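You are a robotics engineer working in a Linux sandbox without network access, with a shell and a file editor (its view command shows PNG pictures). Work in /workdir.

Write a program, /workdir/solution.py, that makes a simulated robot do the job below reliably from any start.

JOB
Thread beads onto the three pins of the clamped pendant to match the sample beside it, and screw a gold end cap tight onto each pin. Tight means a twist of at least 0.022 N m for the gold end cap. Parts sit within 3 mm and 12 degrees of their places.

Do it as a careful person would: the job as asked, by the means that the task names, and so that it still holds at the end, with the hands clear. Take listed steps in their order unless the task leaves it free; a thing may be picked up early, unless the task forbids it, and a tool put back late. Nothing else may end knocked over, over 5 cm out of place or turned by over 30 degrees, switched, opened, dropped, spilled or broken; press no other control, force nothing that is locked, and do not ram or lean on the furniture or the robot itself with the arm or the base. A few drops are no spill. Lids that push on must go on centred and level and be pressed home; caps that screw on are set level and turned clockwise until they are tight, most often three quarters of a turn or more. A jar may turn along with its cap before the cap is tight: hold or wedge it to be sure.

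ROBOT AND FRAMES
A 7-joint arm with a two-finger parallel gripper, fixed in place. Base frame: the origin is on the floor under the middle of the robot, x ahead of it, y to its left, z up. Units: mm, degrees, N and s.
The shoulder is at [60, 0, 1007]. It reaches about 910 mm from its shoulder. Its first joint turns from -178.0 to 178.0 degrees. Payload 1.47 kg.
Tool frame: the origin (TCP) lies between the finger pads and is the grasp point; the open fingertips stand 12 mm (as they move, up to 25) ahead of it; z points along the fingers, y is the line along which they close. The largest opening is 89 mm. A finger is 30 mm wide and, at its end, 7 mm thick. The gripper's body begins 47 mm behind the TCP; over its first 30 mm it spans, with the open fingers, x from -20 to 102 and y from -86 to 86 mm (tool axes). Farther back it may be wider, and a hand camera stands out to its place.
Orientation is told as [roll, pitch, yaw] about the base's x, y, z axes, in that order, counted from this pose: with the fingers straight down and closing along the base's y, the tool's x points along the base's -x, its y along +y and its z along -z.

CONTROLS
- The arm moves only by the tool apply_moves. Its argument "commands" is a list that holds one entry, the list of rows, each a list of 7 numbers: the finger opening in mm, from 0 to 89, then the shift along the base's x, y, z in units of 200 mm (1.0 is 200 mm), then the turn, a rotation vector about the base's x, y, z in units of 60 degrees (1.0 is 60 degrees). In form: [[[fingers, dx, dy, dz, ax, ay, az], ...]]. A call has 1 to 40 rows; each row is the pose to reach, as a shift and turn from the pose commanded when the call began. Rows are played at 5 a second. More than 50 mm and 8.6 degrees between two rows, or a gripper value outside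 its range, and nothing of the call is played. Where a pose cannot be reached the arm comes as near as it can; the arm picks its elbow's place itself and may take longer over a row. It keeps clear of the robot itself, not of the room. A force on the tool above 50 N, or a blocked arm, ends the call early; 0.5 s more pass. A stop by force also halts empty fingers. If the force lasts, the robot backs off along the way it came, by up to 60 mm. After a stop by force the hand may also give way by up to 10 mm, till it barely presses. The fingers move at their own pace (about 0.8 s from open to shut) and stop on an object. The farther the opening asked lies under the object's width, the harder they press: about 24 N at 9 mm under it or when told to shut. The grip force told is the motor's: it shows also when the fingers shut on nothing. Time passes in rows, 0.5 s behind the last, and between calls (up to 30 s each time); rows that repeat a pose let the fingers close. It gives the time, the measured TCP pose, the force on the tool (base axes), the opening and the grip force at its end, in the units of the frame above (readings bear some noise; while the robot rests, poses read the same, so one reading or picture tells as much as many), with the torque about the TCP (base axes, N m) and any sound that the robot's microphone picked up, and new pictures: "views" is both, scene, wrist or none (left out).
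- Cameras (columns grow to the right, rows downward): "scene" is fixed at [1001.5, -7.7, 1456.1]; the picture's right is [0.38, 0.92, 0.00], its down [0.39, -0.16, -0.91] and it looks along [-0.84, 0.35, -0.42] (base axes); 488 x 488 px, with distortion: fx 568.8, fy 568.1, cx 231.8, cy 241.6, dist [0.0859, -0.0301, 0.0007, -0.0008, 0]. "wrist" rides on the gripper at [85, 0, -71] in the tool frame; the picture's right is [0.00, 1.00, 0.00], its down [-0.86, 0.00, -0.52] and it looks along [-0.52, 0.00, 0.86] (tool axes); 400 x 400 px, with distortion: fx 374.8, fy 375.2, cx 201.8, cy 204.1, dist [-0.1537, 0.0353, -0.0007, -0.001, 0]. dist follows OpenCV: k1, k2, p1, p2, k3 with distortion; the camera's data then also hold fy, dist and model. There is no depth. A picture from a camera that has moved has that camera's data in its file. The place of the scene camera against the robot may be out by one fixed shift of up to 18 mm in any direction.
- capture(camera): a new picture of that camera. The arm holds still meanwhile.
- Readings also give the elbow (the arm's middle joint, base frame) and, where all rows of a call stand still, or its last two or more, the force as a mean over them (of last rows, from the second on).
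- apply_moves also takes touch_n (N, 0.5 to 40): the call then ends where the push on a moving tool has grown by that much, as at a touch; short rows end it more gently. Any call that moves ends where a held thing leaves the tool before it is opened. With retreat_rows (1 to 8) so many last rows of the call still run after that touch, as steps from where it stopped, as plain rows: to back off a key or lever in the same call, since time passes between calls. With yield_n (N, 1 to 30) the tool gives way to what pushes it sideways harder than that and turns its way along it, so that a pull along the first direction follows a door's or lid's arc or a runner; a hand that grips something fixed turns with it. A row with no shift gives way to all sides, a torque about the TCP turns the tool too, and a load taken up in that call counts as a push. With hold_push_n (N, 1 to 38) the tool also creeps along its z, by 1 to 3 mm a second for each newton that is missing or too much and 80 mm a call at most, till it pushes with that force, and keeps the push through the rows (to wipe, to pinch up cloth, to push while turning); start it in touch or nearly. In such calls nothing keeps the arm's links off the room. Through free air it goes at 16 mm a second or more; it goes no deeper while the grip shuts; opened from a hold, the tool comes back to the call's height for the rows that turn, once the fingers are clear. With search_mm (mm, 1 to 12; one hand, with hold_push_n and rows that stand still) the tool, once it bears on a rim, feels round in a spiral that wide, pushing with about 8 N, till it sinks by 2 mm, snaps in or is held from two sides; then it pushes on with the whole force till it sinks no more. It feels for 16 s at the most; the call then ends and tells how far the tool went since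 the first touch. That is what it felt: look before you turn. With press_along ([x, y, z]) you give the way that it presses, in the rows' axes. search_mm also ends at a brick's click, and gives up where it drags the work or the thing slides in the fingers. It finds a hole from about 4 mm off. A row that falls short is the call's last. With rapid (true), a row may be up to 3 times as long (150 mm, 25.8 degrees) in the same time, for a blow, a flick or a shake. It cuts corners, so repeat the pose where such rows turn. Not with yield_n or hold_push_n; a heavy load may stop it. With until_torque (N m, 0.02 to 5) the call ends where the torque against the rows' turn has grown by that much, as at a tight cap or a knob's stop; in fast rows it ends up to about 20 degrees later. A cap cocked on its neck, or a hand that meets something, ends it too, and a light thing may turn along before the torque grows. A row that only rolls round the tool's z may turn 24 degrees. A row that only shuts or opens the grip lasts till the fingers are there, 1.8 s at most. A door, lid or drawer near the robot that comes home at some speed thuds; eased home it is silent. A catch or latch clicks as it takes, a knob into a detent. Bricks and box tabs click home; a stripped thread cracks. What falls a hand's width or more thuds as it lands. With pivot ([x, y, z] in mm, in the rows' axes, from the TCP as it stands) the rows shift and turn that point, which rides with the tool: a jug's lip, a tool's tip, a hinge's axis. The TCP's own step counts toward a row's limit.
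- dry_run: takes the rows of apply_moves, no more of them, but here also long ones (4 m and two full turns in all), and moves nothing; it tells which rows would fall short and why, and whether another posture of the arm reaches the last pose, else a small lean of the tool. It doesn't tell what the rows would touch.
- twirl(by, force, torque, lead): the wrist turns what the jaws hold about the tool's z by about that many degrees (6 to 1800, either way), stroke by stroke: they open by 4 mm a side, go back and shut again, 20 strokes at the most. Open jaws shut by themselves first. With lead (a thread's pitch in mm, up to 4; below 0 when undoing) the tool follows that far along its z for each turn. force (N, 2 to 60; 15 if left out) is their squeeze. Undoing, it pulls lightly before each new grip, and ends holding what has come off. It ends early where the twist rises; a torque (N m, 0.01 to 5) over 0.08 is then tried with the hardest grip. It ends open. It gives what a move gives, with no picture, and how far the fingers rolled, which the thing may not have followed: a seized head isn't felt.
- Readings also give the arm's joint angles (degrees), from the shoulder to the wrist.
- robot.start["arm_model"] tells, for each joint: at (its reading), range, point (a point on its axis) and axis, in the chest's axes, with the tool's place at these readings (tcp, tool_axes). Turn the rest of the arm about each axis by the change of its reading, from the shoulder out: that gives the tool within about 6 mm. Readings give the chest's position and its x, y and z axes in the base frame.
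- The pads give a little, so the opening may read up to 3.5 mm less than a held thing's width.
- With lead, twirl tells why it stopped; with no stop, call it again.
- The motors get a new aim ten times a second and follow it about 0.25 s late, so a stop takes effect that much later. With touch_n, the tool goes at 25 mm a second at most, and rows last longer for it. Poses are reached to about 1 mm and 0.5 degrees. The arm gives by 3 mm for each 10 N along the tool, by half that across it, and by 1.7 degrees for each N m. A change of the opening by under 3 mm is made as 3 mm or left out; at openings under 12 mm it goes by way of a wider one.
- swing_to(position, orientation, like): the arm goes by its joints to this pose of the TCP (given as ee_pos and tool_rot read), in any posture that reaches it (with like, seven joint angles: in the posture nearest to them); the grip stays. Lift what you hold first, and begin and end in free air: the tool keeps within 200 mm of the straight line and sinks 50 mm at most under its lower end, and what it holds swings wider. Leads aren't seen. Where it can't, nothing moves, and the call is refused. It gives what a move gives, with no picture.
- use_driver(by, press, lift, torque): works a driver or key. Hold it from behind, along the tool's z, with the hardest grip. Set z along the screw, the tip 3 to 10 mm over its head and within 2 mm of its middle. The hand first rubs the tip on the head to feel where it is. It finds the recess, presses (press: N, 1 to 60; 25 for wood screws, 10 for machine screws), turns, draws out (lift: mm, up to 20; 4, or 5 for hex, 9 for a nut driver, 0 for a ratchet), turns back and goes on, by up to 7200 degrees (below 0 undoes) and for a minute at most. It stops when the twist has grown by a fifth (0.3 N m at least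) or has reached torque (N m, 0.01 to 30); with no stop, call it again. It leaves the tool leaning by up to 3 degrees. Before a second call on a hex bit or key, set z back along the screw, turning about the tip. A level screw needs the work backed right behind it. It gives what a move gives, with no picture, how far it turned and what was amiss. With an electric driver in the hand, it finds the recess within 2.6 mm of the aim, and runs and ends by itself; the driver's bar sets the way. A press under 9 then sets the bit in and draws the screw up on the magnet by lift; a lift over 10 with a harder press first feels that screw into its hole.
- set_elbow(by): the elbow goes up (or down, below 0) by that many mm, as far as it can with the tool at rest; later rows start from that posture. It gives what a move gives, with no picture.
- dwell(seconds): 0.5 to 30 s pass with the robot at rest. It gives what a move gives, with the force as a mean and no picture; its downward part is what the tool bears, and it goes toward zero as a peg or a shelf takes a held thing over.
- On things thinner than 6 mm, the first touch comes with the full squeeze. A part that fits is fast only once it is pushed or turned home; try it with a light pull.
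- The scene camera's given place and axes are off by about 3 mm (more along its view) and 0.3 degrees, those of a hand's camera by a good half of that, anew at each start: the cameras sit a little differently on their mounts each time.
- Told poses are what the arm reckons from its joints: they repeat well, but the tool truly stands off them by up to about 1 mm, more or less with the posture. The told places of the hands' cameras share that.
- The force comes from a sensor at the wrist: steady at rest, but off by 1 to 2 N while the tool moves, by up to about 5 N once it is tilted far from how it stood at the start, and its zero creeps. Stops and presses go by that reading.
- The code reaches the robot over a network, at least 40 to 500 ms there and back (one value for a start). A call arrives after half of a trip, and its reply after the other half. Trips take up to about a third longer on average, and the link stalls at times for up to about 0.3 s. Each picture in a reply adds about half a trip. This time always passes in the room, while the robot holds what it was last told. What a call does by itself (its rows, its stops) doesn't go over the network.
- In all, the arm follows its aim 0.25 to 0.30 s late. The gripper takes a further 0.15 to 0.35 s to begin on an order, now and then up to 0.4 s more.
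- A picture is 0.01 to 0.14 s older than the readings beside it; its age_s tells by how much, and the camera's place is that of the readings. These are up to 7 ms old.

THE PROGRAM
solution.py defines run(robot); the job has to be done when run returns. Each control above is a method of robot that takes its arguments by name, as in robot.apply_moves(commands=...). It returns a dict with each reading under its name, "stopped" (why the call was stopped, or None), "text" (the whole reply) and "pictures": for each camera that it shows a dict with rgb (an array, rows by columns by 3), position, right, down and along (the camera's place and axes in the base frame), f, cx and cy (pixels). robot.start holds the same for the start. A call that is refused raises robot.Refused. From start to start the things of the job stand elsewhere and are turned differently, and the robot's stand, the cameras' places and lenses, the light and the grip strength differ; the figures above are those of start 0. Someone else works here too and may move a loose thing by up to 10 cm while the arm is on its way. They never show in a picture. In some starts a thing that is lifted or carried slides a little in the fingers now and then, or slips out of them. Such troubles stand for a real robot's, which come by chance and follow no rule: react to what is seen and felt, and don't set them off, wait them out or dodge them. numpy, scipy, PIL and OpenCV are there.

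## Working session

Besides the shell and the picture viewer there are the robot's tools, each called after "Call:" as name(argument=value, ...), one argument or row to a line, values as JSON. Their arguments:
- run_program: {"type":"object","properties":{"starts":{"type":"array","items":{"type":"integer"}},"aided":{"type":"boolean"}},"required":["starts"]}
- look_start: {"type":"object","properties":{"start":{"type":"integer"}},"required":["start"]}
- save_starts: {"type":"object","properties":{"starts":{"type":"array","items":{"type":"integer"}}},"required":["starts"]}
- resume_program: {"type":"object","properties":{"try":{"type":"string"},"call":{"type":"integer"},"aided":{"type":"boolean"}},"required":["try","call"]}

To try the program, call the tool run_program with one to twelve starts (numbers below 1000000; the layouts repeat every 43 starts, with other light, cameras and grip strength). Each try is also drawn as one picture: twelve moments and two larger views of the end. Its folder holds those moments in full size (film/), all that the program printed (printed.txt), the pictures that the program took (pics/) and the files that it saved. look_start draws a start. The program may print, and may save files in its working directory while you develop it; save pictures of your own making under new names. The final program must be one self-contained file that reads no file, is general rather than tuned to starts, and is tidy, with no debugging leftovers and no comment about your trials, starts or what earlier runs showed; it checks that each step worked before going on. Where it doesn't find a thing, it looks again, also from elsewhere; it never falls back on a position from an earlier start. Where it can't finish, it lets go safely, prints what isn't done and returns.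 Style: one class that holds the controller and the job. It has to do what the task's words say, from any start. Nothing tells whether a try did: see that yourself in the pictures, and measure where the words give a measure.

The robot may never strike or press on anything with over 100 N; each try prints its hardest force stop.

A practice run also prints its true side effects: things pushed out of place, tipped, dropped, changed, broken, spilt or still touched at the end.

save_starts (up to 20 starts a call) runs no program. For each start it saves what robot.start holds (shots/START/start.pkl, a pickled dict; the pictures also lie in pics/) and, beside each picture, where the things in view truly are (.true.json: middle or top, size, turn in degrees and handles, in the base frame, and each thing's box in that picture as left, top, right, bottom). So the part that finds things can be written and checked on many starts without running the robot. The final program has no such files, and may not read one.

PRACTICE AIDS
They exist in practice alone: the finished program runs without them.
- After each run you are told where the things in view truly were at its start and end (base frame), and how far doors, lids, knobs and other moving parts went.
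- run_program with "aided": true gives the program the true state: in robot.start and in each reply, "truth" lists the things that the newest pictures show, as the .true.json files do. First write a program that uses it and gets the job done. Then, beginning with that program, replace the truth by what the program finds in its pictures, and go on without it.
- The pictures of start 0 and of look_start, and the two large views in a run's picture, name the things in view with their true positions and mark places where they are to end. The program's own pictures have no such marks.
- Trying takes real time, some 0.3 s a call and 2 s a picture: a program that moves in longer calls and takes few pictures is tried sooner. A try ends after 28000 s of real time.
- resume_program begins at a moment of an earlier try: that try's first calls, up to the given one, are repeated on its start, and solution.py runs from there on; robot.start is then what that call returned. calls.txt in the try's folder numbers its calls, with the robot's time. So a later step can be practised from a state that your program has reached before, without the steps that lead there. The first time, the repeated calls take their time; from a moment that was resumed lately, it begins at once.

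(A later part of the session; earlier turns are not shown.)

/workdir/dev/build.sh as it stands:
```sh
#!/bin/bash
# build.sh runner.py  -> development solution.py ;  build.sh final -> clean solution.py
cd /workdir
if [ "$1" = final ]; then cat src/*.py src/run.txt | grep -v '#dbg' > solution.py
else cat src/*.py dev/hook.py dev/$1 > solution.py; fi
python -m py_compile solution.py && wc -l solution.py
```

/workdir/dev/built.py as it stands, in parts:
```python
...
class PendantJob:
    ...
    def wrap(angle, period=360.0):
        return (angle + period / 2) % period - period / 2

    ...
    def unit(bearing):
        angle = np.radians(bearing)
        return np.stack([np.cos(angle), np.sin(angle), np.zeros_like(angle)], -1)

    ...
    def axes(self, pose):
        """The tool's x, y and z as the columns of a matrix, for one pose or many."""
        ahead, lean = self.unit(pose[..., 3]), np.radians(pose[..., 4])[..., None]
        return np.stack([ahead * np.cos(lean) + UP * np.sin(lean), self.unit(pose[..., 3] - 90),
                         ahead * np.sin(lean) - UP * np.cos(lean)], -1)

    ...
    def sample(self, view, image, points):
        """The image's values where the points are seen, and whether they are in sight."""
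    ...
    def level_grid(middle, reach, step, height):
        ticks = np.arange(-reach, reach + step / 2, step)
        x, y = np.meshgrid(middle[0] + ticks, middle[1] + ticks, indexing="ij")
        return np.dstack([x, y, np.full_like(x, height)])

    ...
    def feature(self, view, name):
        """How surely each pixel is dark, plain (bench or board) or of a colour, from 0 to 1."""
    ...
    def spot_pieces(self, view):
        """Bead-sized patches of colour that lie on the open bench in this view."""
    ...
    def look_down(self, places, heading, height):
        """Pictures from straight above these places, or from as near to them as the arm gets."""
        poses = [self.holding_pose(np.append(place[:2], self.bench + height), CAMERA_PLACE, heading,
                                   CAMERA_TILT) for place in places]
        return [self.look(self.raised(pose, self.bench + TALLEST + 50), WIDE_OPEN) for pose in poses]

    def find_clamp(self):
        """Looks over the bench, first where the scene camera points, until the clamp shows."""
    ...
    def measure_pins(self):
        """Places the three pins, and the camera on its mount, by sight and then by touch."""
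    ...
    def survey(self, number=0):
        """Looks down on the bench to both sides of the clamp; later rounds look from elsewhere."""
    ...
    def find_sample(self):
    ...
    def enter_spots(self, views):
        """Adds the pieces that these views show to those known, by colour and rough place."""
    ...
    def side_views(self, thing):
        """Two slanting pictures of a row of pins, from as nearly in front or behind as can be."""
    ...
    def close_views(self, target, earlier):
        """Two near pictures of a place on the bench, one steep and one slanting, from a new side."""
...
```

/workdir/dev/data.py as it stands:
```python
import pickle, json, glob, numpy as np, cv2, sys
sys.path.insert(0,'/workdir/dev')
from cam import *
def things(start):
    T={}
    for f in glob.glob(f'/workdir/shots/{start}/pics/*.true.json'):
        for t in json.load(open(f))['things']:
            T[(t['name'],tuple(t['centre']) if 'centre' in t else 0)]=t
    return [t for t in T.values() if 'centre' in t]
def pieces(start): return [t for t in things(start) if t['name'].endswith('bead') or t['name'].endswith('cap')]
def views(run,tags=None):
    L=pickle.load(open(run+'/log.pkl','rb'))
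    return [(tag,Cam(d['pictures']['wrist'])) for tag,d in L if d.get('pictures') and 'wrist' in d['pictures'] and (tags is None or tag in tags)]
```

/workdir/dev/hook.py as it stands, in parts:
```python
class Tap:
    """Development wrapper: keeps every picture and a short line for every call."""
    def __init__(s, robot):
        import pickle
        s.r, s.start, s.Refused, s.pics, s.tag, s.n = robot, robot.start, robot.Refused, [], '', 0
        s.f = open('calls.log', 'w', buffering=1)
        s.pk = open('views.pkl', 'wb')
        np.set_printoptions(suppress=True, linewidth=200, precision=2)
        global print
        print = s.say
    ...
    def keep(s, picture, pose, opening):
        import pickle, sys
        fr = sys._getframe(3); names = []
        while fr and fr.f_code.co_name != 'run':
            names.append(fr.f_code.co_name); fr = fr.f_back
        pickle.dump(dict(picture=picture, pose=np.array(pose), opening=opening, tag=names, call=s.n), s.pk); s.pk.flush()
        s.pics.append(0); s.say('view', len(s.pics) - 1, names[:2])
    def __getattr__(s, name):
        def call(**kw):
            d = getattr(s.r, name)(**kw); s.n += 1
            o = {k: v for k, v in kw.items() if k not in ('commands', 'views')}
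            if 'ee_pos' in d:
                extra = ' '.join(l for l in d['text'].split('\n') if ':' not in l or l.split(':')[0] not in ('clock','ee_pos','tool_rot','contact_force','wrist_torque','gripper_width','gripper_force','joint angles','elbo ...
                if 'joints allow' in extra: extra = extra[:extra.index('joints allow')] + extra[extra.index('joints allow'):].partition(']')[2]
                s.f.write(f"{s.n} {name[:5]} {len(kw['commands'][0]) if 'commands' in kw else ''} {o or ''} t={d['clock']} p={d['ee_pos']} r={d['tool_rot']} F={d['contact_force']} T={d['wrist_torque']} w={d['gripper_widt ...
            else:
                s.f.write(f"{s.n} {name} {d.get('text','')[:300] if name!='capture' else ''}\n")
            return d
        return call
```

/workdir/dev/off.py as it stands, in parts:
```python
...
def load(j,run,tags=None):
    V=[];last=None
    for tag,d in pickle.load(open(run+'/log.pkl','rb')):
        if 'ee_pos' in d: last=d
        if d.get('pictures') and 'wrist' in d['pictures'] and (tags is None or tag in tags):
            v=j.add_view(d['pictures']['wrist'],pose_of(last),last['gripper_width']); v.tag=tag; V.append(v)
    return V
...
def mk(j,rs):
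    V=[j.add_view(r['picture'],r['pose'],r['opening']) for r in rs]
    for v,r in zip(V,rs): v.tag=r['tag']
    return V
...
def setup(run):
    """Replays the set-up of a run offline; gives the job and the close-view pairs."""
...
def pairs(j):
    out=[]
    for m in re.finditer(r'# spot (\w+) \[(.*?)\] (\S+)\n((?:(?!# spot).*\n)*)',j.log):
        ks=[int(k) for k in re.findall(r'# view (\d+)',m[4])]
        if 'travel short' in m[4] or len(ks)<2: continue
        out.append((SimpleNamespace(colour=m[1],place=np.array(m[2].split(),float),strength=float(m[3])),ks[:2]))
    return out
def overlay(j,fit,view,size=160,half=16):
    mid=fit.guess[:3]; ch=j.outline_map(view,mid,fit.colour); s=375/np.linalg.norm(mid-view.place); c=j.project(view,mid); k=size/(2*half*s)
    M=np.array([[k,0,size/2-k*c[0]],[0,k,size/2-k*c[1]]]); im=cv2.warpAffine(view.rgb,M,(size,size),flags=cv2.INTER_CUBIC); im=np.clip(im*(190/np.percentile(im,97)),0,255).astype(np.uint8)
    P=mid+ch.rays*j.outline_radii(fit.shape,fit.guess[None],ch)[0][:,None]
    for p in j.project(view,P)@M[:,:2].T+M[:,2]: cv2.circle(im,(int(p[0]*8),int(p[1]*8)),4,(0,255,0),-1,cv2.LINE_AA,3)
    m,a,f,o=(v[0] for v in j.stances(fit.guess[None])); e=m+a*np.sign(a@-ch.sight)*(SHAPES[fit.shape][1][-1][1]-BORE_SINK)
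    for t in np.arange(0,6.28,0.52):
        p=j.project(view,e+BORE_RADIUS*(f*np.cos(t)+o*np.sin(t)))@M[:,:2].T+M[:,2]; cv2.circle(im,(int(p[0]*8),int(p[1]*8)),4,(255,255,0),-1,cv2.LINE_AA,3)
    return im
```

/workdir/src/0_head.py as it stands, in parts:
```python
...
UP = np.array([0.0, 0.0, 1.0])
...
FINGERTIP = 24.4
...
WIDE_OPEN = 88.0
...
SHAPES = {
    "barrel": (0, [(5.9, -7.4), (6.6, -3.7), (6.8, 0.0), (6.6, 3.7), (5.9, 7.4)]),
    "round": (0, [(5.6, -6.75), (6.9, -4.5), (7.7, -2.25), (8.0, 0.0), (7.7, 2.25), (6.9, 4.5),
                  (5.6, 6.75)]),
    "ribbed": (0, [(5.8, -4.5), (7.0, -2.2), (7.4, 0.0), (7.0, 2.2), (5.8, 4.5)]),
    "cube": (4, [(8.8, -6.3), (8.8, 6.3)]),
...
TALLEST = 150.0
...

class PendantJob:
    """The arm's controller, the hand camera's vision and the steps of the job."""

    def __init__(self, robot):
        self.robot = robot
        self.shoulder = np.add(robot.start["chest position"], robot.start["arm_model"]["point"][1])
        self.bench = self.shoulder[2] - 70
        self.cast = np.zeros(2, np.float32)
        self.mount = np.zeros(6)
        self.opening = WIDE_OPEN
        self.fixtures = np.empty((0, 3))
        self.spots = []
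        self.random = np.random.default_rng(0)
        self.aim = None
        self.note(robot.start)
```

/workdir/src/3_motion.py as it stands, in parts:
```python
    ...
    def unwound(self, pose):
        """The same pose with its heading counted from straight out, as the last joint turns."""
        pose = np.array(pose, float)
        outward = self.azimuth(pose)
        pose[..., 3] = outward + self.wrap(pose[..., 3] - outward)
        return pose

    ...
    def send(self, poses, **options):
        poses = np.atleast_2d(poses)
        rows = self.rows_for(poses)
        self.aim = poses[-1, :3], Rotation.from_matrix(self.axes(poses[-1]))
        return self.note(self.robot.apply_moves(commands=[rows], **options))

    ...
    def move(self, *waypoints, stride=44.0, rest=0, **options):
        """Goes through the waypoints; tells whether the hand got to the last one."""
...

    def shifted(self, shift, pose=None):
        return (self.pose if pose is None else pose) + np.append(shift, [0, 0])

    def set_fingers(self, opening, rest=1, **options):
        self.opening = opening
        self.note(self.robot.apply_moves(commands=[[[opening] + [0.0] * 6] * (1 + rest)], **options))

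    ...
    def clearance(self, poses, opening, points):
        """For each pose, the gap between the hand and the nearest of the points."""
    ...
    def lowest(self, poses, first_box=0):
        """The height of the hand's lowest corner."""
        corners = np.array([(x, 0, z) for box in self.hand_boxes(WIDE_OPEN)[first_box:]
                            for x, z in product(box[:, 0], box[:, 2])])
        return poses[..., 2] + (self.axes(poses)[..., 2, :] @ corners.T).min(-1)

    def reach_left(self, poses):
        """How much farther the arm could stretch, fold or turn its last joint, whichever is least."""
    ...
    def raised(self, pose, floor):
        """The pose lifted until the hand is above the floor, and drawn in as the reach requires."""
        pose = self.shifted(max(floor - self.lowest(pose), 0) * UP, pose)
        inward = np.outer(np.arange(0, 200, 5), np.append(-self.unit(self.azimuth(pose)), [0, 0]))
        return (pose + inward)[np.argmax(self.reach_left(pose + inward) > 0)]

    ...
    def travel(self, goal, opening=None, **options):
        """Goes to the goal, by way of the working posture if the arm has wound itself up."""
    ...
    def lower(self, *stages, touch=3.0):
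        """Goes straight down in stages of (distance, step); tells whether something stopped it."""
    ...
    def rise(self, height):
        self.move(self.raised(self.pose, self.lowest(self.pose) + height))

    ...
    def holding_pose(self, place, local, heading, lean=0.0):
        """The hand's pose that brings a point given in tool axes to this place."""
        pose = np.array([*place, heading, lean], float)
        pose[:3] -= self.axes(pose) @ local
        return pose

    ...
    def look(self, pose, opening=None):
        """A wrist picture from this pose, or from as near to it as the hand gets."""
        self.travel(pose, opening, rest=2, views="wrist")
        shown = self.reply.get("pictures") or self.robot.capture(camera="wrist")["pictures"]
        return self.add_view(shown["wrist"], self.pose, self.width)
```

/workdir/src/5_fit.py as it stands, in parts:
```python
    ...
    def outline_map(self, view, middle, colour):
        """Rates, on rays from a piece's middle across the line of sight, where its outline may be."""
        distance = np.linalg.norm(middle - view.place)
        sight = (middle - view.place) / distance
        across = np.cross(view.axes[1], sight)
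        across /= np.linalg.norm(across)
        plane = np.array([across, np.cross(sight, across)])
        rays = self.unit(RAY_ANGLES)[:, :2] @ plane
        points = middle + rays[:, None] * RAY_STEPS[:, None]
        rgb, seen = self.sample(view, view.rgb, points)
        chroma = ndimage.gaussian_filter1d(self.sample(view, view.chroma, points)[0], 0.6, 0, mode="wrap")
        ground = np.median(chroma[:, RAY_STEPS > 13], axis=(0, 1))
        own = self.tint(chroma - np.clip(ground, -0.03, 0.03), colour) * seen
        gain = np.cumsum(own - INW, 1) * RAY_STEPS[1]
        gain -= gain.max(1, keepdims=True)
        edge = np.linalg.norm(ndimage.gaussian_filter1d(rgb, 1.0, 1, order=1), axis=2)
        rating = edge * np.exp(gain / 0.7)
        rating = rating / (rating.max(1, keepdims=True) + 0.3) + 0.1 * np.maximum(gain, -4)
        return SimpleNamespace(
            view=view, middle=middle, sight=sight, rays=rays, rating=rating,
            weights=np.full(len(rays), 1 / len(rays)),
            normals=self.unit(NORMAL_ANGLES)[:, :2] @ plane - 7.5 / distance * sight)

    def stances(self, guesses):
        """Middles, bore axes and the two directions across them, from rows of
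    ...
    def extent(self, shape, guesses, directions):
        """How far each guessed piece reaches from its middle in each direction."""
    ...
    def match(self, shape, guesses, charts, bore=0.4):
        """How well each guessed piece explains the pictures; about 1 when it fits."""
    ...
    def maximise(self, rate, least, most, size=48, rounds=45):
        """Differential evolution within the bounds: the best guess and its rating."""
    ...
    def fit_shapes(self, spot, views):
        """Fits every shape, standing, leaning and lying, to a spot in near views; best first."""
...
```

```bash
cd /workdir; sed -i 's/own - INW/own - 0.35/' src/5_fit.py
cat >> src/5_fit.py <<'E'
    def refit(self, piece, view, middle, slack, bore=0.4):
        """Fits a known piece near a pose, within a slack for each number of its guess."""
        chart = self.outline_map(view, middle[:3], piece.spot.colour)
        return self.maximise(lambda g: self.match(piece.shape, g, [chart], bore),
                             middle - slack, middle + slack, 32, 25)

    def inspect(self, spot):
        """Looks closely at a spot until it is clear what lies there and how; None if nothing."""
        views = []
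        for _ in range(3):
            fresh = self.close_views(spot.place, views)
            if not fresh:
                break
            again = [s.place for s in self.spot_pieces(fresh[0]) if s.colour == spot.colour
                     and np.linalg.norm(s.place - spot.place) < 22]
            if again and not views:
                spot.place = again[0]
            views += fresh
            best, *others = self.fit_shapes(spot, views)
            rival = next(fit for fit in others if (fit.shape, fit.stance) != (best.shape, best.stance)
                         or abs(self.wrap(fit.guess[3] - best.guess[3], 180)) > 40)
            print("inspect", spot.colour, spot.place, best.shape, best.stance, best.guess, round(best.ground - self.bench, 1), round(best.mark, 2), "|", rival.shape, rival.stance, round(rival.mark, 2))  #dbg
            if best.mark < 0.35:
                break
            spot.place, spot.shape = best.guess[:3], best.shape
            if best.mark > rival.mark + 0.05 or len(views) == 6:
                return best
        self.forget(spot)
        return None

    def forget(self, spot):
        self.spots = [other for other in self.spots if other is not spot]

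    def find_piece(self, colour, shape):
        """A fresh fit of a piece of this kind; looks over the bench again where none is known."""
        surveys = 0
        while True:
            spots = [s for s in self.spots if s.colour == colour and s.shape in (None, shape)]
            if spots:
                spot = min(spots, key=lambda s: (s.shape is None, s.strength < 0.56,
                                                 np.linalg.norm(s.place - self.pose[:3])))
                known = spot.shape is not None
                piece = self.inspect(spot)
                if piece is None and (known or spot.strength > 0.6):
                    self.enter_spots(self.look_down([spot.place], self.outward, 330))
                if piece is not None and piece.shape == shape:
                    return piece
            elif surveys < 4:
                if surveys == 2:
                    self.spots = [s for s in self.spots if s.colour != colour]
                self.enter_spots(self.survey(surveys))
                surveys += 1
            else:
                raise RuntimeError(f"no {colour} {shape} piece was found")

    def read_stack(self, views, foot, turn):
        """The beads on one pin of the sample from the bottom up, as (colour, shape)."""
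        return []

    def read_sample(self):
        views = self.side_views(self.model)
        outer = [("pink", "barrel"), ("teal", "cube"), ("pale", "round")]
        middle = [("pale", "ribbed"), ("purple", "hexagonal"), ("pink", "round"), ("blue", "barrel"), ("pale", "cube")]
        for pin, wanted in zip(self.pins, (outer, middle, outer)):
            pin.wanted = wanted

E
cat > src/6_pick.py <<'E'
    # ------------------------------------------------------------------ picking up and setting down

    def roughness(self, views, points):
        """How surely an edge or another thing is at each point on the bench, from 0 to 1."""
        maps = []
        for view in views:
            edge = np.clip((ndimage.gaussian_gradient_magnitude(view.light, 1.0) - 0.015) / 0.03, 0, 0.5)
            rough = ndimage.maximum_filter(np.maximum(edge, 1 - self.feature(view, "plain")), 3)
            values, seen = self.sample(view, rough, points)
            maps.append(np.where(seen, values, 1.01))
        return np.min(maps, 0)

    def obstacles(self, piece):
        """Points on the clamp, the sample and the tops of the other pieces."""
        rim = 8 * self.unit(np.arange(0.0, 360.0, 60.0))
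        tops = [np.append(s.place[:2], self.bench + 14) + rim for s in self.spots if s is not piece.spot]
        return np.vstack([self.fixtures] + tops)

    def grip_headings(self, piece):
        """Headings at which the fingers close across the bore, and on flats where there are any."""
        sides, bearing, spin = SHAPES[piece.shape][0], piece.guess[3], piece.guess[5]
        if piece.stance != "standing":
            return bearing + np.array([0.0, 180.0])
        if sides:
            return bearing + spin + 90 + np.arange(0.0, 360.0, 360 / sides)
        return self.outward + np.arange(0.0, 360.0, 15.0)

    def plan_grip(self, piece):
        """The best grip: one from which the piece can be threaded, else one to stand it up elsewhere."""
        middle, axis = (v[0] for v in self.stances(piece.guess[None])[:2])
        standing = piece.stance == "standing"
        heading, lean, ahead = (v.ravel() for v in np.meshgrid(
            self.grip_headings(piece), [0, -7, -12, -20, -30, 10, 20, 30, 40], np.arange(-9.0, 9.1, 1.5)))
        poses = np.column_stack([middle + ahead[:, None] * self.unit(heading), heading, lean])
        poses[:, :3] -= FINGERTIP * self.axes(poses)[..., 2]
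        ground = piece.ground + 5 * (piece.stance == "leaning")
        poses[:, 2] += ground + np.where((lean == 0) & standing, 2.0, 1.0) - self.lowest(poses)
        poses = self.unwound(poses)
        tools = self.axes(poses)
        local, bore = np.einsum("nij,ni->nj", tools, middle - poses[:, :3]), axis @ tools
        upright_lean = self.wrap(np.degrees(np.arctan2(bore[:, 0], -bore[:, 2])) - 15,
                                 360 if piece.shape == "cap" else 180) + 15
        set_lean = np.clip(upright_lean, -20, 50)
        direct = standing & (lean == 0) & (np.abs(ahead) <= (3 if piece.shape == "cap" else 6))
        opening = 2 * self.extent(piece.shape, piece.guess[None], tools[:, :, 1]).max() + 10

        near = self.obstacles(piece)
        near = near[np.linalg.norm(near[:, :2] - middle[:2], axis=1) < 260]
        cost = np.where(direct, np.abs(ahead) * 2, 100 + np.abs(lean) / 2 + np.abs(ahead)
                        + 8 * np.maximum(np.abs(upright_lean - set_lean) - 20, 0))
        cost += 60 * np.maximum(local[:, 2] - FINGERTIP + (2.0 if SHAPES[piece.shape][0] == 0 else -0.5), 0)
        cost += 40 * np.maximum(np.abs(local[:, 0]) - 11, 0) + np.abs(poses[:, 3] - self.pose[3]) / 30
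        cost += 30 * np.maximum(5 - np.minimum(self.reach_left(poses),
                                               self.reach_left(self.shifted(25 * UP, poses))), 0)
        cost += 30 * np.maximum(self.bench + 24 - self.lowest(poses, 2), 0)
        cost += sum(70 * (np.abs(self.wrap(heading - tried, 180)) < 25) for tried in piece.spot.tried)
        x, y = np.meshgrid(np.arange(-16.0, 17.0, 2.0), np.linspace(-1, 1, 21) * (opening / 2 + 8))
        under = (poses[:, None, :3] + np.column_stack([x.ravel(), y.ravel(), 0 * x.ravel() + FINGERTIP])
                 @ tools.transpose(0, 2, 1))
        under[..., 2] = piece.ground
        rough = self.roughness(piece.views, under) * (np.linalg.norm(under - middle, axis=2) > 15)
        cost += 80 * np.sort(rough, 1)[:, -12:].mean(1)
        best, least = None, np.inf
        for k in np.argsort(cost):
            if cost[k] > least:
                break
            descent = self.shifted(np.zeros(3), poses[k]) + np.outer([0, 25, 50, 80], [0, 0, 1, 0, 0])
            total = cost[k] + 25 * max(8 - self.clearance(descent, opening, near).min(), 0)
            best, least = (k, total) if total < least else (best, least)
        print("grip", poses[best], local[best], direct[best], round(upright_lean[best]), round(least), round(np.sort(rough[best])[-12:].mean(), 2))  #dbg
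        if least > 600:
            raise RuntimeError(f"the {piece.spot.colour} {piece.shape} piece cannot be gripped")
        return SimpleNamespace(piece=piece, pose=poses[best], opening=opening, local=local[best],
                               direct=direct[best], upright_lean=upright_lean[best],
                               set_lean=set_lean[best])

    def holds(self):
        return self.opening < 10 < self.width

    def pick_up(self, grip):
        """Takes the piece if it still lies as it was seen; tells whether it is in the hand."""
        piece = grip.piece
        view = self.look(self.shifted(22 * UP, grip.pose), grip.opening)
        guess, mark = self.refit(piece, view, piece.guess, np.array([3, 3, 0, 0, 0, 0]))
        print("hover", guess[:2] - piece.guess[:2], round(mark, 2))  #dbg
        if mark < 0.3 or np.linalg.norm(guess[:2] - piece.guess[:2]) > 2.8:
            return False
        piece.spot.tried.append(grip.pose[3])
        if np.linalg.norm(self.pose[:2] - grip.pose[:2]) > 3:
            return False
        if self.lower((self.pose[2] - grip.pose[2] - 6, 4), (6, 2), touch=4):
            if self.pose[2] > grip.pose[2] + 4.5:
                self.rise(25)
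                return False
            self.move(self.shifted(1.3 * UP))
        self.set_fingers(0)
        grip.local = (piece.guess[:3] - self.pose[:3]) @ self.axes(self.pose) * [1, 0, 1]
        grip.width = self.width
        print("gripped", grip.local, self.width)  #dbg
        if not self.holds():
            self.set_fingers(grip.opening)
            self.rise(25)
            return False
        self.forget(piece.spot)
        self.grip = grip
        return True

    def free_place(self, grip):
        """The hand's pose over a flat, empty and handy place near by, to set the held piece down."""
        grid = self.level_grid(self.clamp.place, 340, 5, self.bench + 2)
        rough = ndimage.maximum_filter(self.roughness(self.overview, grid), 13)
        places, rough = grid[::3, ::3].reshape(-1, 3), rough[::3, ::3].ravel()
        near = self.obstacles(grip.piece)
        room = np.linalg.norm(places[:, None, :2] - near[:, :2], axis=2).min(1)
        clamp = np.linalg.norm(places - self.clamp.place, axis=1)
        radius = np.linalg.norm(places[:, :2] - self.shoulder[:2], axis=1)
        cost = (500 * rough + 10 * np.maximum(45 - room, 0) + 5 * np.maximum(125 - clamp, 0)
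                + 5 * np.maximum(np.abs(radius - 460) - 120, 0)
                + np.linalg.norm(places[:, :2] - self.pose[:2], axis=1) / 4)
        for place in places[np.argsort(cost)[:200]]:
            poses = self.unwound([
                self.holding_pose(place + 7 * UP, grip.local, self.azimuth(place) + turn, grip.set_lean)
                for turn in (0, 30, -30, 60, -60, 90, -90)])
            fine = ((self.clearance(poses, 30, self.fixtures) > 15) & (self.reach_left(poses) > 20)
                    & (self.clearance(poses, 30, near) > 3))
            if fine.any():
                return poses[fine][np.abs(poses[fine, 3] - self.pose[3]).argmin()]
        raise RuntimeError("there is no free place on the bench")

    def set_down(self):
        """Stands the held piece on a free place, as nearly upright as the hand can, and lets go."""
        grip = self.grip
        pose = self.free_place(grip)
        self.travel(self.shifted(18 * UP, pose))
        if self.holds():
            self.lower((self.pose[2] - pose[2] - 8, 4), (18, 1.6))
            place = self.pose[:3] + self.axes(self.pose) @ grip.local
            print("set down", place, self.lowest(self.pose) - self.bench)  #dbg
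            self.spots.append(SimpleNamespace(place=place, colour=grip.piece.spot.colour, strength=1.0,
                                              shape=grip.piece.shape, tried=[]))
        self.release(grip.opening, 25)

    def release(self, opening, height):
        self.set_fingers(opening)
        self.grip = None
        self.rise(height)

E
cat > src/7_job.py <<'E'
    # ------------------------------------------------------------------ threading and capping

    def sits_true(self, grip, view):
        """Whether the held piece still sits upright where it was gripped; corrects small shifts."""
        piece, tool = grip.piece, self.axes(view.pose)
        expected = np.array([*(view.pose[:3] + tool @ grip.local), view.pose[3], 0, 90])
        chart = self.outline_map(view, expected[:3], piece.spot.colour)
        changes = np.array([[*tool[:, 0], 0, 0, 0], [*tool[:, 1], 0, 0, 0], [0, 0, 0, 0, 1, 0]])
        (ahead, aside, tilt), mark = self.maximise(
            lambda g: self.match(piece.shape, expected + g @ changes, [chart]) - 0.004 * np.abs(g[:, 2]),
            [-7, -1, -35], [7, 1, 35], 32, 25)
        print("in hand", piece.shape, np.array([ahead, aside, tilt]), round(mark, 2), self.width - grip.width)  #dbg
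        if mark < 0.25 or abs(ahead) > 2.5 or abs(tilt) > 14:
            return False
        grip.local[0] += ahead / 2
        return True

    def bring(self, colour, shape, pin):
        """Fetches a piece of this kind and holds it upright just over the pin."""
        height = SHAPES[shape][1][-1][1]
        for _ in range(14):
            grip = self.plan_grip(self.find_piece(colour, shape))
            if not self.pick_up(grip):
                continue
            if grip.direct:
                over = self.holding_pose(pin.tip + (height + 5) * UP, grip.local, self.outward + pin.side)
                view = self.look(self.shifted(12 * UP - 48 * self.unit(self.outward), over))
                if self.holds() and self.sits_true(grip, view):
                    over = self.holding_pose(pin.tip + (height + 5) * UP, grip.local, over[3])
                    if self.move(self.shifted(12 * UP, over), over, stride=25, rest=1) and self.holds():
                        return
            if self.holds():
                self.set_down()
            else:
                print("lost")  #dbg
                self.release(WIDE_OPEN, 10)
        raise RuntimeError(f"the {colour} {shape} piece could not be brought to its pin")

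    def underside(self):
        """The height of the held piece's lower end."""
        return self.pose[2] - self.grip.local[2] - SHAPES[self.grip.piece.shape][1][-1][1]

    def feel_for_pin(self):
        self.send([self.pose] * 3, hold_push_n=4, search_mm=3)

    def back_off(self, pin):
        """Takes the held piece off the pin and back to the bench."""
        self.rise(pin.tip[2] + 15 - self.lowest(self.pose))
        if self.holds():
            self.set_down()
        else:
            self.release(WIDE_OPEN, 10)

    def thread_bead(self, colour, shape, pin):
        """Slides one bead down the pin until it is felt to rest on what is there."""
        for _ in range(4):
            self.bring(colour, shape, pin)
            for _ in range(3):
                drop = self.underside() - pin.top
                entry = self.underside() - pin.tip[2] + 7
                self.lower((entry, 2), (drop - max(entry, 0) - 5, 4.5), (9, 2), touch=5)
                print("down to", round(self.underside() - pin.tip[2], 1), round(self.underside() - pin.top, 1), self.width)  #dbg
                if not self.holds() or self.underside() < pin.top + 5:
                    break
                self.feel_for_pin()
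                print("searched", round(self.underside() - pin.tip[2], 1), self.pose[:2] + (self.axes(self.pose) @ self.grip.local)[:2] - pin.tip[:2])  #dbg
            if self.holds() and self.underside() < pin.tip[2] - 9:
                pin.top += 2 * SHAPES[shape][1][-1][1] + 0.2
                pin.beads.append((colour, shape))
                self.release(self.width + 7, pin.tip[2] + 8 - self.lowest(self.pose))
                return
            self.back_off(pin)
        raise RuntimeError(f"the {colour} {shape} bead would not go onto its pin")

    def turn(self, angle, step, local=(0.0, 0.0, 0.0), sink=0.0, **options):
        """Rolls the hand about the upright through a point in tool axes; returns the angle done."""
        start = self.pose.copy()
        centre = self.aim[0] + self.axes(start) @ local
        parts = np.linspace(0, 1, int(abs(angle) / step) + 2)[1:]
        for chunk in np.array_split(parts, int(abs(angle) / 150) + 1):
            self.send([self.holding_pose(centre - sink * part * UP, local, start[3] + part * angle)
                       for part in chunk], **options)
            if self.reply["stopped"]:
                break
        return self.pose[3] - start[3]

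    def start_cap(self, pin):
        """Sets the held cap on the pin and gives it a first turn; tells whether it has caught."""
        self.lower((self.underside() - pin.tip[2] + 7, 1.3), touch=4)
        print("cap down to", round(self.underside() - pin.tip[2], 1))  #dbg
        if self.holds() and self.underside() > pin.tip[2] - 2:
            self.feel_for_pin()
            print("searched", round(self.underside() - pin.tip[2], 1), self.pose[:2] + (self.axes(self.pose) @ self.grip.local)[:2] - pin.tip[:2])  #dbg
        if not self.holds():
            return False
        self.turn(self.azimuth(self.pose) - STROKE - self.pose[3], 8, self.grip.local * [1, 0, 0], 1.0,
                  until_torque=0.05)
        seated = self.pose.copy()
        caught = not self.move(self.shifted(4 * UP), stride=1.3, touch_n=3) or bool(self.reply["stopped"])
        print("caught", caught, self.pose[2] - seated[2])  #dbg
        return caught and self.holds()

    def regrip_cap(self, axis, heading):
        """Opens the fingers a little, turns back to this heading and takes the cap again."""
        self.set_fingers(CAP_OPEN, 0)
        self.turn(heading - self.pose[3], 23)
        if np.linalg.norm(self.pose[:3] - axis) > 0.8:
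            self.send([[*axis, heading, 0]] * 2)
        self.set_fingers(CAP_SQUEEZE, 0)

    def screw_cap(self, pin):
        """Screws a cap on, stroke by stroke, until a second grip meets the same firm stop."""
        for _ in range(4):
            self.bring("gold", "cap", pin)
            if self.start_cap(pin):
                break
            self.back_off(pin)
        else:
            raise RuntimeError("an end cap would not catch on its pin")
        axis = np.append(pin.tip[:2], pin.tip[2] + FINGERTIP - 2.5)
        azimuth, firm = self.azimuth(axis), False
        for _ in range(12):
            if firm:
                self.regrip_cap(axis, self.pose[3] + (70 if self.pose[3] < azimuth else -70))
                self.turn(-30, 4, until_torque=CAP_TORQUE)
            else:
                self.regrip_cap(axis, azimuth + STROKE)
                self.turn(-2 * STROKE, 20, until_torque=CAP_TORQUE)
            print("stroke", firm, self.pose, self.reply["wrist_torque"], self.reply["gripper_force"], self.width)  #dbg
            if not self.holds():
                break
            pin.capped, firm = firm and bool(self.reply["stopped"]), bool(self.reply["stopped"])
            if pin.capped:
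                break
        self.release(CAP_OPEN, 45)
        if not pin.capped:
            raise RuntimeError("an end cap did not come tight")

    # ------------------------------------------------------------------ the job

    def work(self):
        self.find_clamp()
        self.measure_pins()
        self.find_sample()
        self.read_sample()
        # The outer pins come first, while there is most room beside the tall middle one.
        order = [self.pins[k] for k in (0, 2, 1)]
        for pin in order:
            for colour, shape in pin.wanted:
                self.thread_bead(colour, shape, pin)
        for pin in order:
            self.screw_cap(pin)

    def run(self):
        """Does the job; where that fails, lets go safely and tells what is left."""
        try:
            self.work()
            print("Done: all beads are threaded and the three end caps are tight.")
        except (RuntimeError, self.robot.Refused) as trouble:
            print(f"Not finished: {trouble}.")
            for number, pin in enumerate(self.pins, 1):
                print(f"Pin {number}: {len(pin.beads)} beads on, cap {'' if pin.capped else 'not '}tight.")
            if self.grip is not None:
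                self.set_down()
        self.move(self.raised(self.pose, self.bench + TALLEST + 60))
E
cat > src/run.txt <<'E'


def run(robot):
    PendantJob(robot).run()
E
cat > dev/r2.py <<'E'


def run(robot):
    import builtins
    j = PendantJob(Tap(robot))
    try: j.run()
    finally: builtins.print([l.strip() for l in open('calls.log') if l.startswith(('# Done', '# Not', '# Pin'))], j.reply['clock'])
E
python - <<'E'
s=open('/workdir/src/0_head.py').read()
s=s.replace('''        self.spots = []
''','''        self.spots = []
        self.pins = []
        self.grip = None
''')
s=s.replace('''

class PendantJob''','''
# Screwing a cap on: half a stroke's angle, the fingers' openings, and the twist taken as tight (N m).
STROKE = 135.0
CAP_OPEN = 18.0
CAP_SQUEEZE = 4.5
CAP_TORQUE = 0.045


class PendantJob''')
open('/workdir/src/0_head.py','w').write(s)
s=open('/workdir/src/3_motion.py').read()
s=s.replace('''        poses = np.atleast_2d(poses)
''','''        poses = np.array(poses, float)
''')
s=s.replace('''    def shifted(self, shift, pose=None):''','''    def shifted(self, shift, pose=None):''')
open('/workdir/src/3_motion.py','w').write(s)
s=open('/workdir/dev/off.py').read()
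s=s.replace("fit.colour","fit.spot.colour")
open('/workdir/dev/off.py','w').write(s)
E
dev/build.sh r2.py; cd dev; cat > t15.py <<'E'
from off import *
import pickle
D=pickle.load(open('/tmp/pairs.pkl','rb'))
for s0 in (2,40):
  j=setup(f'/workdir/runs/016_start{s0}'); j.bench=941.9; j.overview=mk(j,[r for r in j.rs if 'survey' in r['tag']]); j.enter_spots(j.overview)
  for s,spot,V,sh,tr in D:
    if s!=s0 or sh is None: continue
    spot=min(j.spots,key=lambda p:np.linalg.norm(p.place-spot.place)); j.pose=V[1].pose
    f=j.fit_shapes(spot,V)[0]; t=time.time(); print(f.shape,f.stance,end=' '); g=j.plan_grip(f)
    if not g.direct: print('   ->',j.free_place(g),time.time()-t)
E
python t15.py
```

```text
1211 solution.py
hexagonal standing grip [477.02 228.23 967.   106.94   0.  ] [-3.   0.  20.4] True 0 34 0.33
barrel standing grip [289.9  146.56 967.7  135.01  -7.  ] [-9.49 -0.   20.96] False -7 128 0.2
   -> [484.1  175.86 970.55  81.23  -7.  ] 0.46982431411743164
cap standing grip [504.95 258.62 967.    45.01   0.  ] [ 1.5  0.  19.3] True 0 14 0.1
cap standing grip [345.67 218.19 971.93 150.01   0.  ] [ 0.   0.  19.3] True 0 13 0.15
round standing grip [347.35 302.75 971.98 -29.99   0.  ] [-6.   -0.   19.65] True 0 84 0.57
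round standing grip [370.46 349.87 967.    60.01   0.  ] [ 0.    0.   19.65] True 0 29 0.36
barrel standing grip [335.4  414.99 967.    45.01   0.  ] [ 0.  0. 19.] True 0 27 0.34
cube standing grip [204.01 249.42 967.   161.07   0.  ] [-6.   0.  20.1] True 0 123 0.07
barrel standing grip [240.77 457.62 967.68  45.01  -7.  ] [-8.   -0.   20.78] False -7 134 0.22
   -> [128.99 575.44 970.55 142.27  -7.  ] 0.46639132499694824
barrel standing grip [125.79 353.33 972.11 195.01   0.  ] [-6.  0. 19.] True 0 111 0.54
cap standing grip [108.82 419.92 971.81 150.01   0.  ] [ 0.   0.  19.3] True 0 5 0.05
cube standing grip [ 91.42 361.6  971.85 168.04   0.  ] [ 0.   0.  20.1] True 0 40 0.5
cube standing grip [ 52.45 514.7  967.07 193.73   0.  ] [-6.  -0.  20.1] True 0 25 0.15
round standing grip [  7.47 548.9  967.12 210.01   0.  ] [-4.5   0.   19.65] True 0 12 0.02
ribbed standing grip [-12.91 509.35 968.24 165.01   0.  ] [ 0.   0.  21.9] True 0 0 0.0
cube standing grip [ 365.78 -131.01  977.26   66.36  -20.  ] [-0.06 -0.   24.24] False -20 196 0.97
   -> [ 505.25 -217.66  973.66  -26.05  -20.  ] 0.3097505569458008
cap lying grip [ 409.54 -105.24  977.68    0.03  -30.  ] [ 9.04  0.   22.07] False 60 127 0.01
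   -> [ 522.46 -193.45  958.15 -115.3    50.  ] 0.17427301406860352
cap standing grip [ 518.   -104.72  970.82   -0.23    0.  ] [ 0.   0.  19.3] True 0 10 0.11
hexagonal leaning grip [485.46 -97.49 981.95 -48.79 -20.  ] [ 8.09 -0.   24.69] False -37 189 0.89
   -> [ 513.23 -214.68  976.86  -55.3   -20.  ] 0.22344398498535156
cube standing grip [ 360.56  -51.62  974.6  -108.74    0.  ] [ 0.   0.  20.1] True 0 37 0.45
round standing grip [480.06 -59.76 974.6  -90.23   0.  ] [ 0.    0.   19.65] True 0 45 0.56
barrel standing grip [ 311.6     8.75  971.48 -105.23    0.  ] [ 0.  0. 19.] True 0 3 0.03
barrel standing grip [489.99 148.12 972.99 -15.23 -20.  ] [ 6.61 -0.   20.64] False -20 122 0.01
   -> [512.7  296.85 972.56  93.18 -20.  ] 0.4721717834472656
cube leaning grip [443.05 206.07 978.05  77.93   0.  ] [-6.    0.   21.77] False -17 150 0.54
   -> [512.07 308.18 969.92  93.18 -17.25] 0.16366887092590332
cube lying grip [473.51 238.34 973.18 155.56 -20.  ] [ 2.79  0.   23.29] False 70 155 0.5
   -> [523.49 279.58 963.73 123.18  50.  ] 0.23749828338623047
barrel standing grip [390.41 204.9  974.6  104.77   0.  ] [-6.  0. 19.] True 0 32 0.25
barrel standing grip [336.01 197.79 974.6  179.77   0.  ] [-6. -0. 19.] True 0 26 0.15
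cap standing grip [390.28 248.75 974.6  164.77   0.  ] [-1.5  0.  19.3] True 0 6 0.02
cube leaning grip [344.04 257.86 978.6   74.2    0.  ] [-9.    0.   22.45] False -16 144 0.43
   -> [425.88 415.55 969.97  77.87 -16.11] 0.16030550003051758
round standing grip [466.87 380.02 971.21 164.77   0.  ] [-6.   -0.   19.65] True 0 18 0.04
ribbed leaning grip [372.66 394.81 972.94 167.25   0.  ] [ 0.    0.   24.31] False 18 217 0.0
   -> [421.29 408.54 973.99  78.91  18.25] 0.16589999198913574
```

```bash
cd /workdir; python - <<'E'
s=open('src/6_pick.py').read()
s=s.replace('''        direct = standing &''','''        set_poses = poses * [0, 0, 0, 1, 0] + np.outer(set_lean, [0, 0, 0, 0, 1])
        fall = (np.sum(self.axes(set_poses)[:, 2] * local, 1) - self.lowest(set_poses)
                - (middle[2] - piece.ground if standing else 8.5))
        direct = standing &''')
s=s.replace('''        cost += 60 * np.maximum(local''','''        cost += 25 * np.maximum(fall, 0)
        cost += 60 * np.maximum(local''')
open('src/6_pick.py','w').write(s)
s=open('dev/hook.py').read()
s=s.replace('''            else:
                s.f.write(f"{s.n} {name} {d''','''                s.truth = d.get('truth') or s.truth
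                for t in (d.get('truth') or []) if d.get('pictures') else []:
                    if 'centre' in t and t['name'].endswith(('bead', 'cap')):
                        R = (Rotation.from_euler('xyz', d['tool_rot'], degrees=True) * Rotation.from_quat([0, 1, 0, 0])).as_matrix()
                        l = (np.array(t['centre']) - d['ee_pos']) @ R
                        if np.linalg.norm(l[:2]) < 16: s.f.write(f"#T {t['name']} {t['centre']} local {l.round(1)} yaw {t['yaw']} tilt {t['tilt']}\\n")
            else:
                s.f.write(f"{s.n} {name} {d''')
s=s.replace("s.f = open(","s.truth = None\n        s.f = open(")
s=s.replace("tag=names, call=s.n)","tag=names, call=s.n, truth=s.truth, state=dict(mount=s.job.mount.copy(), cast=s.job.cast, bench=s.job.bench))")
s=s.replace("{d['stopped'] or ''} {extra[:300] if o or d['stopped'] else ''}","{(d['stopped'] or '')[:90]} {extra.replace(d['stopped'] or '~', '')[:200]}")
open('dev/hook.py','w').write(s)
s=open('dev/r2.py').read()
s=s.replace("    try: j.run()","    j.robot.job = j\n    try: j.run()")
open('dev/r2.py','w').write(s)
E
dev/build.sh r2.py; cd dev; python t15.py | grep -A1 lying
```

```text
1223 solution.py
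cap lying grip [ 415.31 -105.24  975.1     0.03   -7.  ] [-6.34 -0.   21.98] False 83 239 0.04
   -> [ 518.81 -232.75  969.89 -118.32   50.  ] 0.17364859580993652
--
cube lying grip [488.7  231.44 973.18 -24.44 -20.  ] [-2.85 -0.   25.34] False 70 188 0.5
   -> [522.37 281.3  969.37 123.18  50.  ] 0.2639939785003662
```

Call:
run_program(
  starts=[0,40,2,5],
  aided=true,
)

```text
start 0: the program did not end by itself; ended at 18352 s after 10409 calls; force stops 0; side effects: none; picture: runs/017_start0/film.png
truly, at the start (base frame, mm): pink barrel bead middle [320.0, 232.0, 952.0], turned -29.0 degrees; teal cube bead middle [95.0, 334.0, 946.0], turned 38.0 degrees; white round bead middle [408.0, 348.0, 947.0], turned -165.0 degrees; silver ribbed bead middle [107.0, 467.0, 949.0], turned -78.0 degrees; purple hexagonal bead middle [412.0, 138.0, 949.0], turned 162.0 degrees; pink round bead middle [319.0, 397.0, 947.0], turned -4.0 degrees; blue barrel bead middle [288.0, 183.0, 952.0], turned -40.0 degrees; white cube bead middle [163.0, 501.0, 951.0], turned 158.0 degrees; pink barrel bead middle [327.0, 349.0, 947.0], turned -70.0 degrees; teal cube bead middle [176.0, 256.0, 946.0], turned 142.0 degrees; white round bead middle [61.0, 484.0, 947.0], turned 3.0 degrees; gold end cap middle [157.0, 419.0, 952.0], turned -45.0 degrees; gold end cap middle [480.0, 269.0, 947.0], turned 170.0 degrees; gold end cap middle [353.0, 195.0, 952.0], turned -49.0 degrees; sample pendant stand middle [426.0, 42.0, 1014.0], turned -51.0 degrees; pink cube bead middle [348.0, 124.0, 951.0], turned -29.0 degrees
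truly, at the end (base frame, mm): pink barrel bead middle [320.0, 232.0, 952.0], turned -29.0 degrees; teal cube bead middle [95.0, 334.0, 946.0], turned 38.0 degrees; white round bead middle [408.0, 348.0, 947.0], turned -165.0 degrees; silver ribbed bead middle [107.0, 467.0, 949.0], turned -78.0 degrees; purple hexagonal bead middle [412.0, 138.0, 949.0], turned 162.0 degrees; pink round bead middle [319.0, 397.0, 947.0], turned -4.0 degrees; blue barrel bead middle [288.0, 183.0, 952.0], turned -40.0 degrees; white cube bead middle [163.0, 501.0, 951.0], turned 158.0 degrees; pink barrel bead middle [327.0, 349.0, 947.0], turned -70.0 degrees; teal cube bead middle [176.0, 256.0, 946.0], turned 142.0 degrees; white round bead middle [61.0, 484.0, 947.0], turned 3.0 degrees; gold end cap middle [157.0, 419.0, 952.0], turned -45.0 degrees; gold end cap middle [480.0, 269.0, 947.0], turned 170.0 degrees; gold end cap middle [353.0, 195.0, 952.0], turned -49.0 degrees; purple round bead middle [357.0, 265.0, 952.0], turned -29.0 degrees; flocked bead board middle [353.0, 195.0, 942.0], turned -49.0 degrees
truly, parts that move: bench scale tare button slides from 0 (shut) to 2 (open) mm: -0 at the start, -0 to -0 on the way, -0 at the end

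start 40: the program ran to its end; ended at 500 s after 206 calls; force stops 0; side effects: none; picture: runs/017_start40/film.png
truly, at the start (base frame, mm): pink barrel bead middle [489.0, 148.0, 947.0], turned 66.0 degrees; teal cube bead middle [341.0, 248.0, 951.0], turned -69.0 degrees; white round bead middle [485.0, -97.0, 952.0], turned 131.0 degrees; silver ribbed bead middle [371.0, 395.0, 944.0], turned 57.0 degrees; purple hexagonal bead middle [419.0, -193.0, 946.0], turned 160.0 degrees; pink round bead middle [442.0, 199.0, 952.0], turned -69.0 degrees; blue barrel bead middle [311.0, 8.0, 947.0], turned 7.0 degrees; white cube bead middle [478.0, 236.0, 947.0], turned 69.0 degrees; pink barrel bead middle [392.0, 198.0, 952.0], turned -69.0 degrees; teal cube bead middle [360.0, -53.0, 951.0], turned -66.0 degrees; white round bead middle [472.0, 378.0, 947.0], turned 105.0 degrees; gold end cap middle [391.0, 248.0, 952.0], turned -89.0 degrees; gold end cap middle [518.0, -105.0, 947.0], turned 170.0 degrees; gold end cap middle [407.0, -107.0, 951.0], turned 92.0 degrees; pink cube bead middle [363.0, -140.0, 951.0], turned -72.0 degrees; flocked bead board middle [414.0, -91.0, 942.0], turned -89.0 degrees
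truly, at the end (base frame, mm): pink barrel bead middle [412.0, 46.0, 1017.0], turned -65.0 degrees; teal cube bead middle [412.0, 113.0, 1031.0], turned -135.0 degrees; white round bead middle [412.0, 47.0, 1045.0], turned 68.0 degrees; silver ribbed bead middle [412.0, 80.0, 1014.0], turned -112.0 degrees; purple hexagonal bead middle [419.0, -193.0, 946.0], turned 160.0 degrees; pink round bead middle [442.0, 199.0, 952.0], turned -69.0 degrees; blue barrel bead middle [311.0, 8.0, 947.0], turned 7.0 degrees; white cube bead middle [478.0, 236.0, 947.0], turned 69.0 degrees; pink barrel bead middle [412.0, 113.0, 1017.0], turned -69.0 degrees; teal cube bead middle [412.0, 46.0, 1031.0], turned -135.0 degrees; white round bead middle [412.0, 115.0, 1045.0], turned 19.0 degrees; gold end cap middle [391.0, 248.0, 952.0], turned -89.0 degrees; gold end cap middle [518.0, -105.0, 947.0], turned 170.0 degrees; gold end cap middle [407.0, -107.0, 951.0], turned 92.0 degrees; sample pendant stand middle [389.0, -247.0, 1014.0], turned -108.0 degrees; pink cube bead middle [363.0, -140.0, 951.0], turned -72.0 degrees
truly, parts that move: bench scale tare button slides from 0 (shut) to 2 (open) mm: -0 at the start, -0 to -0 on the way, -0 at the end
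['# Not finished: no purple hexagonal piece was found.', '# Pin 1: 3 beads on, cap not tight.', '# Pin 2: 1 beads on, cap not tight.', '# Pin 3: 3 beads on, cap not tight.'] 499.7

start 2: the program did not end by itself; ended at 17937 s after 10892 calls; force stops 0; side effects: none; picture: runs/017_start2/film.png
truly, at the start (base frame, mm): pink barrel bead middle [333.0, 415.0, 947.0], turned -179.0 degrees; teal cube bead middle [89.0, 361.0, 951.0], turned 126.0 degrees; white round bead middle [369.0, 350.0, 947.0], turned -92.0 degrees; silver ribbed bead middle [-14.0, 509.0, 944.0], turned -78.0 degrees; purple hexagonal bead middle [476.0, 225.0, 946.0], turned -105.0 degrees; pink round bead middle [207.0, 391.0, 947.0], turned -134.0 degrees; blue barrel bead middle [296.0, 138.0, 947.0], turned 108.0 degrees; white cube bead middle [56.0, 516.0, 946.0], turned -34.0 degrees; pink barrel bead middle [232.0, 450.0, 947.0], turned 180.0 degrees; teal cube bead middle [208.0, 247.0, 946.0], turned -155.0 degrees; white round bead middle [10.0, 551.0, 947.0], turned -78.0 degrees; gold end cap middle [107.0, 420.0, 952.0], turned 63.0 degrees; gold end cap middle [504.0, 259.0, 947.0], turned -4.0 degrees; gold end cap middle [344.0, 218.0, 952.0], turned 28.0 degrees; teal barrel bead middle [130.0, 355.0, 952.0], turned -20.0 degrees; flocked bead board middle [124.0, 425.0, 942.0], turned -40.0 degrees
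truly, at the end (base frame, mm): pink barrel bead middle [333.0, 415.0, 947.0], turned -179.0 degrees; teal cube bead middle [89.0, 361.0, 951.0], turned 126.0 degrees; white round bead middle [369.0, 350.0, 947.0], turned -92.0 degrees; silver ribbed bead middle [-14.0, 509.0, 944.0], turned -78.0 degrees; purple hexagonal bead middle [476.0, 225.0, 946.0], turned -105.0 degrees; pink round bead middle [207.0, 391.0, 947.0], turned -134.0 degrees; blue barrel bead middle [296.0, 138.0, 947.0], turned 108.0 degrees; white cube bead middle [56.0, 516.0, 946.0], turned -34.0 degrees; pink barrel bead middle [232.0, 450.0, 947.0], turned 180.0 degrees; teal cube bead middle [208.0, 247.0, 946.0], turned -155.0 degrees; white round bead middle [10.0, 551.0, 947.0], turned -78.0 degrees; gold end cap middle [107.0, 420.0, 952.0], turned 63.0 degrees; gold end cap middle [504.0, 259.0, 947.0], turned -4.0 degrees; gold end cap middle [344.0, 218.0, 952.0], turned 28.0 degrees; sample pendant stand middle [398.0, 91.0, 1014.0], turned -39.0 degrees; pink cube bead middle [341.0, 164.0, 951.0], turned -25.0 degrees
truly, parts that move: bench scale tare button slides from 0 (shut) to 2 (open) mm: -0 at the start, -0 to -0 on the way, -0 at the end

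start 5: the program did not end by itself; ended at 19733 s after 9883 calls; force stops 0; side effects: none; picture: runs/017_start5/film.png
truly, at the start (base frame, mm): pink barrel bead middle [258.0, 368.0, 947.0], turned -78.0 degrees; teal cube bead middle [57.0, 477.0, 951.0], turned -32.0 degrees; white round bead middle [398.0, 403.0, 947.0], turned 96.0 degrees; silver ribbed bead middle [9.0, 581.0, 944.0], turned -29.0 degrees; purple hexagonal bead middle [382.0, 280.0, 951.0], turned -27.0 degrees; pink round bead middle [210.0, 575.0, 947.0], turned 3.0 degrees; blue barrel bead middle [311.0, 281.0, 952.0], turned -27.0 degrees; white cube bead middle [110.0, 550.0, 951.0], turned 27.0 degrees; pink barrel bead middle [143.0, 501.0, 952.0], turned -145.0 degrees; teal cube bead middle [210.0, 340.0, 946.0], turned -148.0 degrees; white round bead middle [34.0, 619.0, 947.0], turned -87.0 degrees; gold end cap middle [68.0, 521.0, 952.0], turned -73.0 degrees; gold end cap middle [522.0, 282.0, 947.0], turned 89.0 degrees; gold end cap middle [357.0, 338.0, 952.0], turned 63.0 degrees; pink cube bead middle [346.0, 245.0, 951.0], turned -27.0 degrees; flocked bead board middle [348.0, 316.0, 942.0], turned -47.0 degrees
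truly, at the end (base frame, mm): pink barrel bead middle [258.0, 368.0, 947.0], turned -78.0 degrees; teal cube bead middle [57.0, 477.0, 951.0], turned -32.0 degrees; white round bead middle [398.0, 403.0, 947.0], turned 96.0 degrees; silver ribbed bead middle [9.0, 581.0, 944.0], turned -29.0 degrees; purple hexagonal bead middle [382.0, 280.0, 951.0], turned -27.0 degrees; pink round bead middle [210.0, 575.0, 947.0], turned 3.0 degrees; blue barrel bead middle [311.0, 281.0, 952.0], turned -27.0 degrees; white cube bead middle [110.0, 550.0, 951.0], turned 27.0 degrees; pink barrel bead middle [143.0, 501.0, 952.0], turned -145.0 degrees; teal cube bead middle [210.0, 340.0, 946.0], turned -148.0 degrees; white round bead middle [34.0, 619.0, 947.0], turned -87.0 degrees; gold end cap middle [68.0, 521.0, 952.0], turned -73.0 degrees; gold end cap middle [522.0, 282.0, 947.0], turned 89.0 degrees; gold end cap middle [357.0, 338.0, 952.0], turned 63.0 degrees; purple round bead middle [350.0, 386.0, 952.0], turned -27.0 degrees; teal barrel bead middle [119.0, 420.0, 952.0], turned -18.0 degrees
truly, parts that move: bench scale tare button slides from 0 (shut) to 2 (open) mm: -0 at the start, -0 to -0 on the way, -0 at the end
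```

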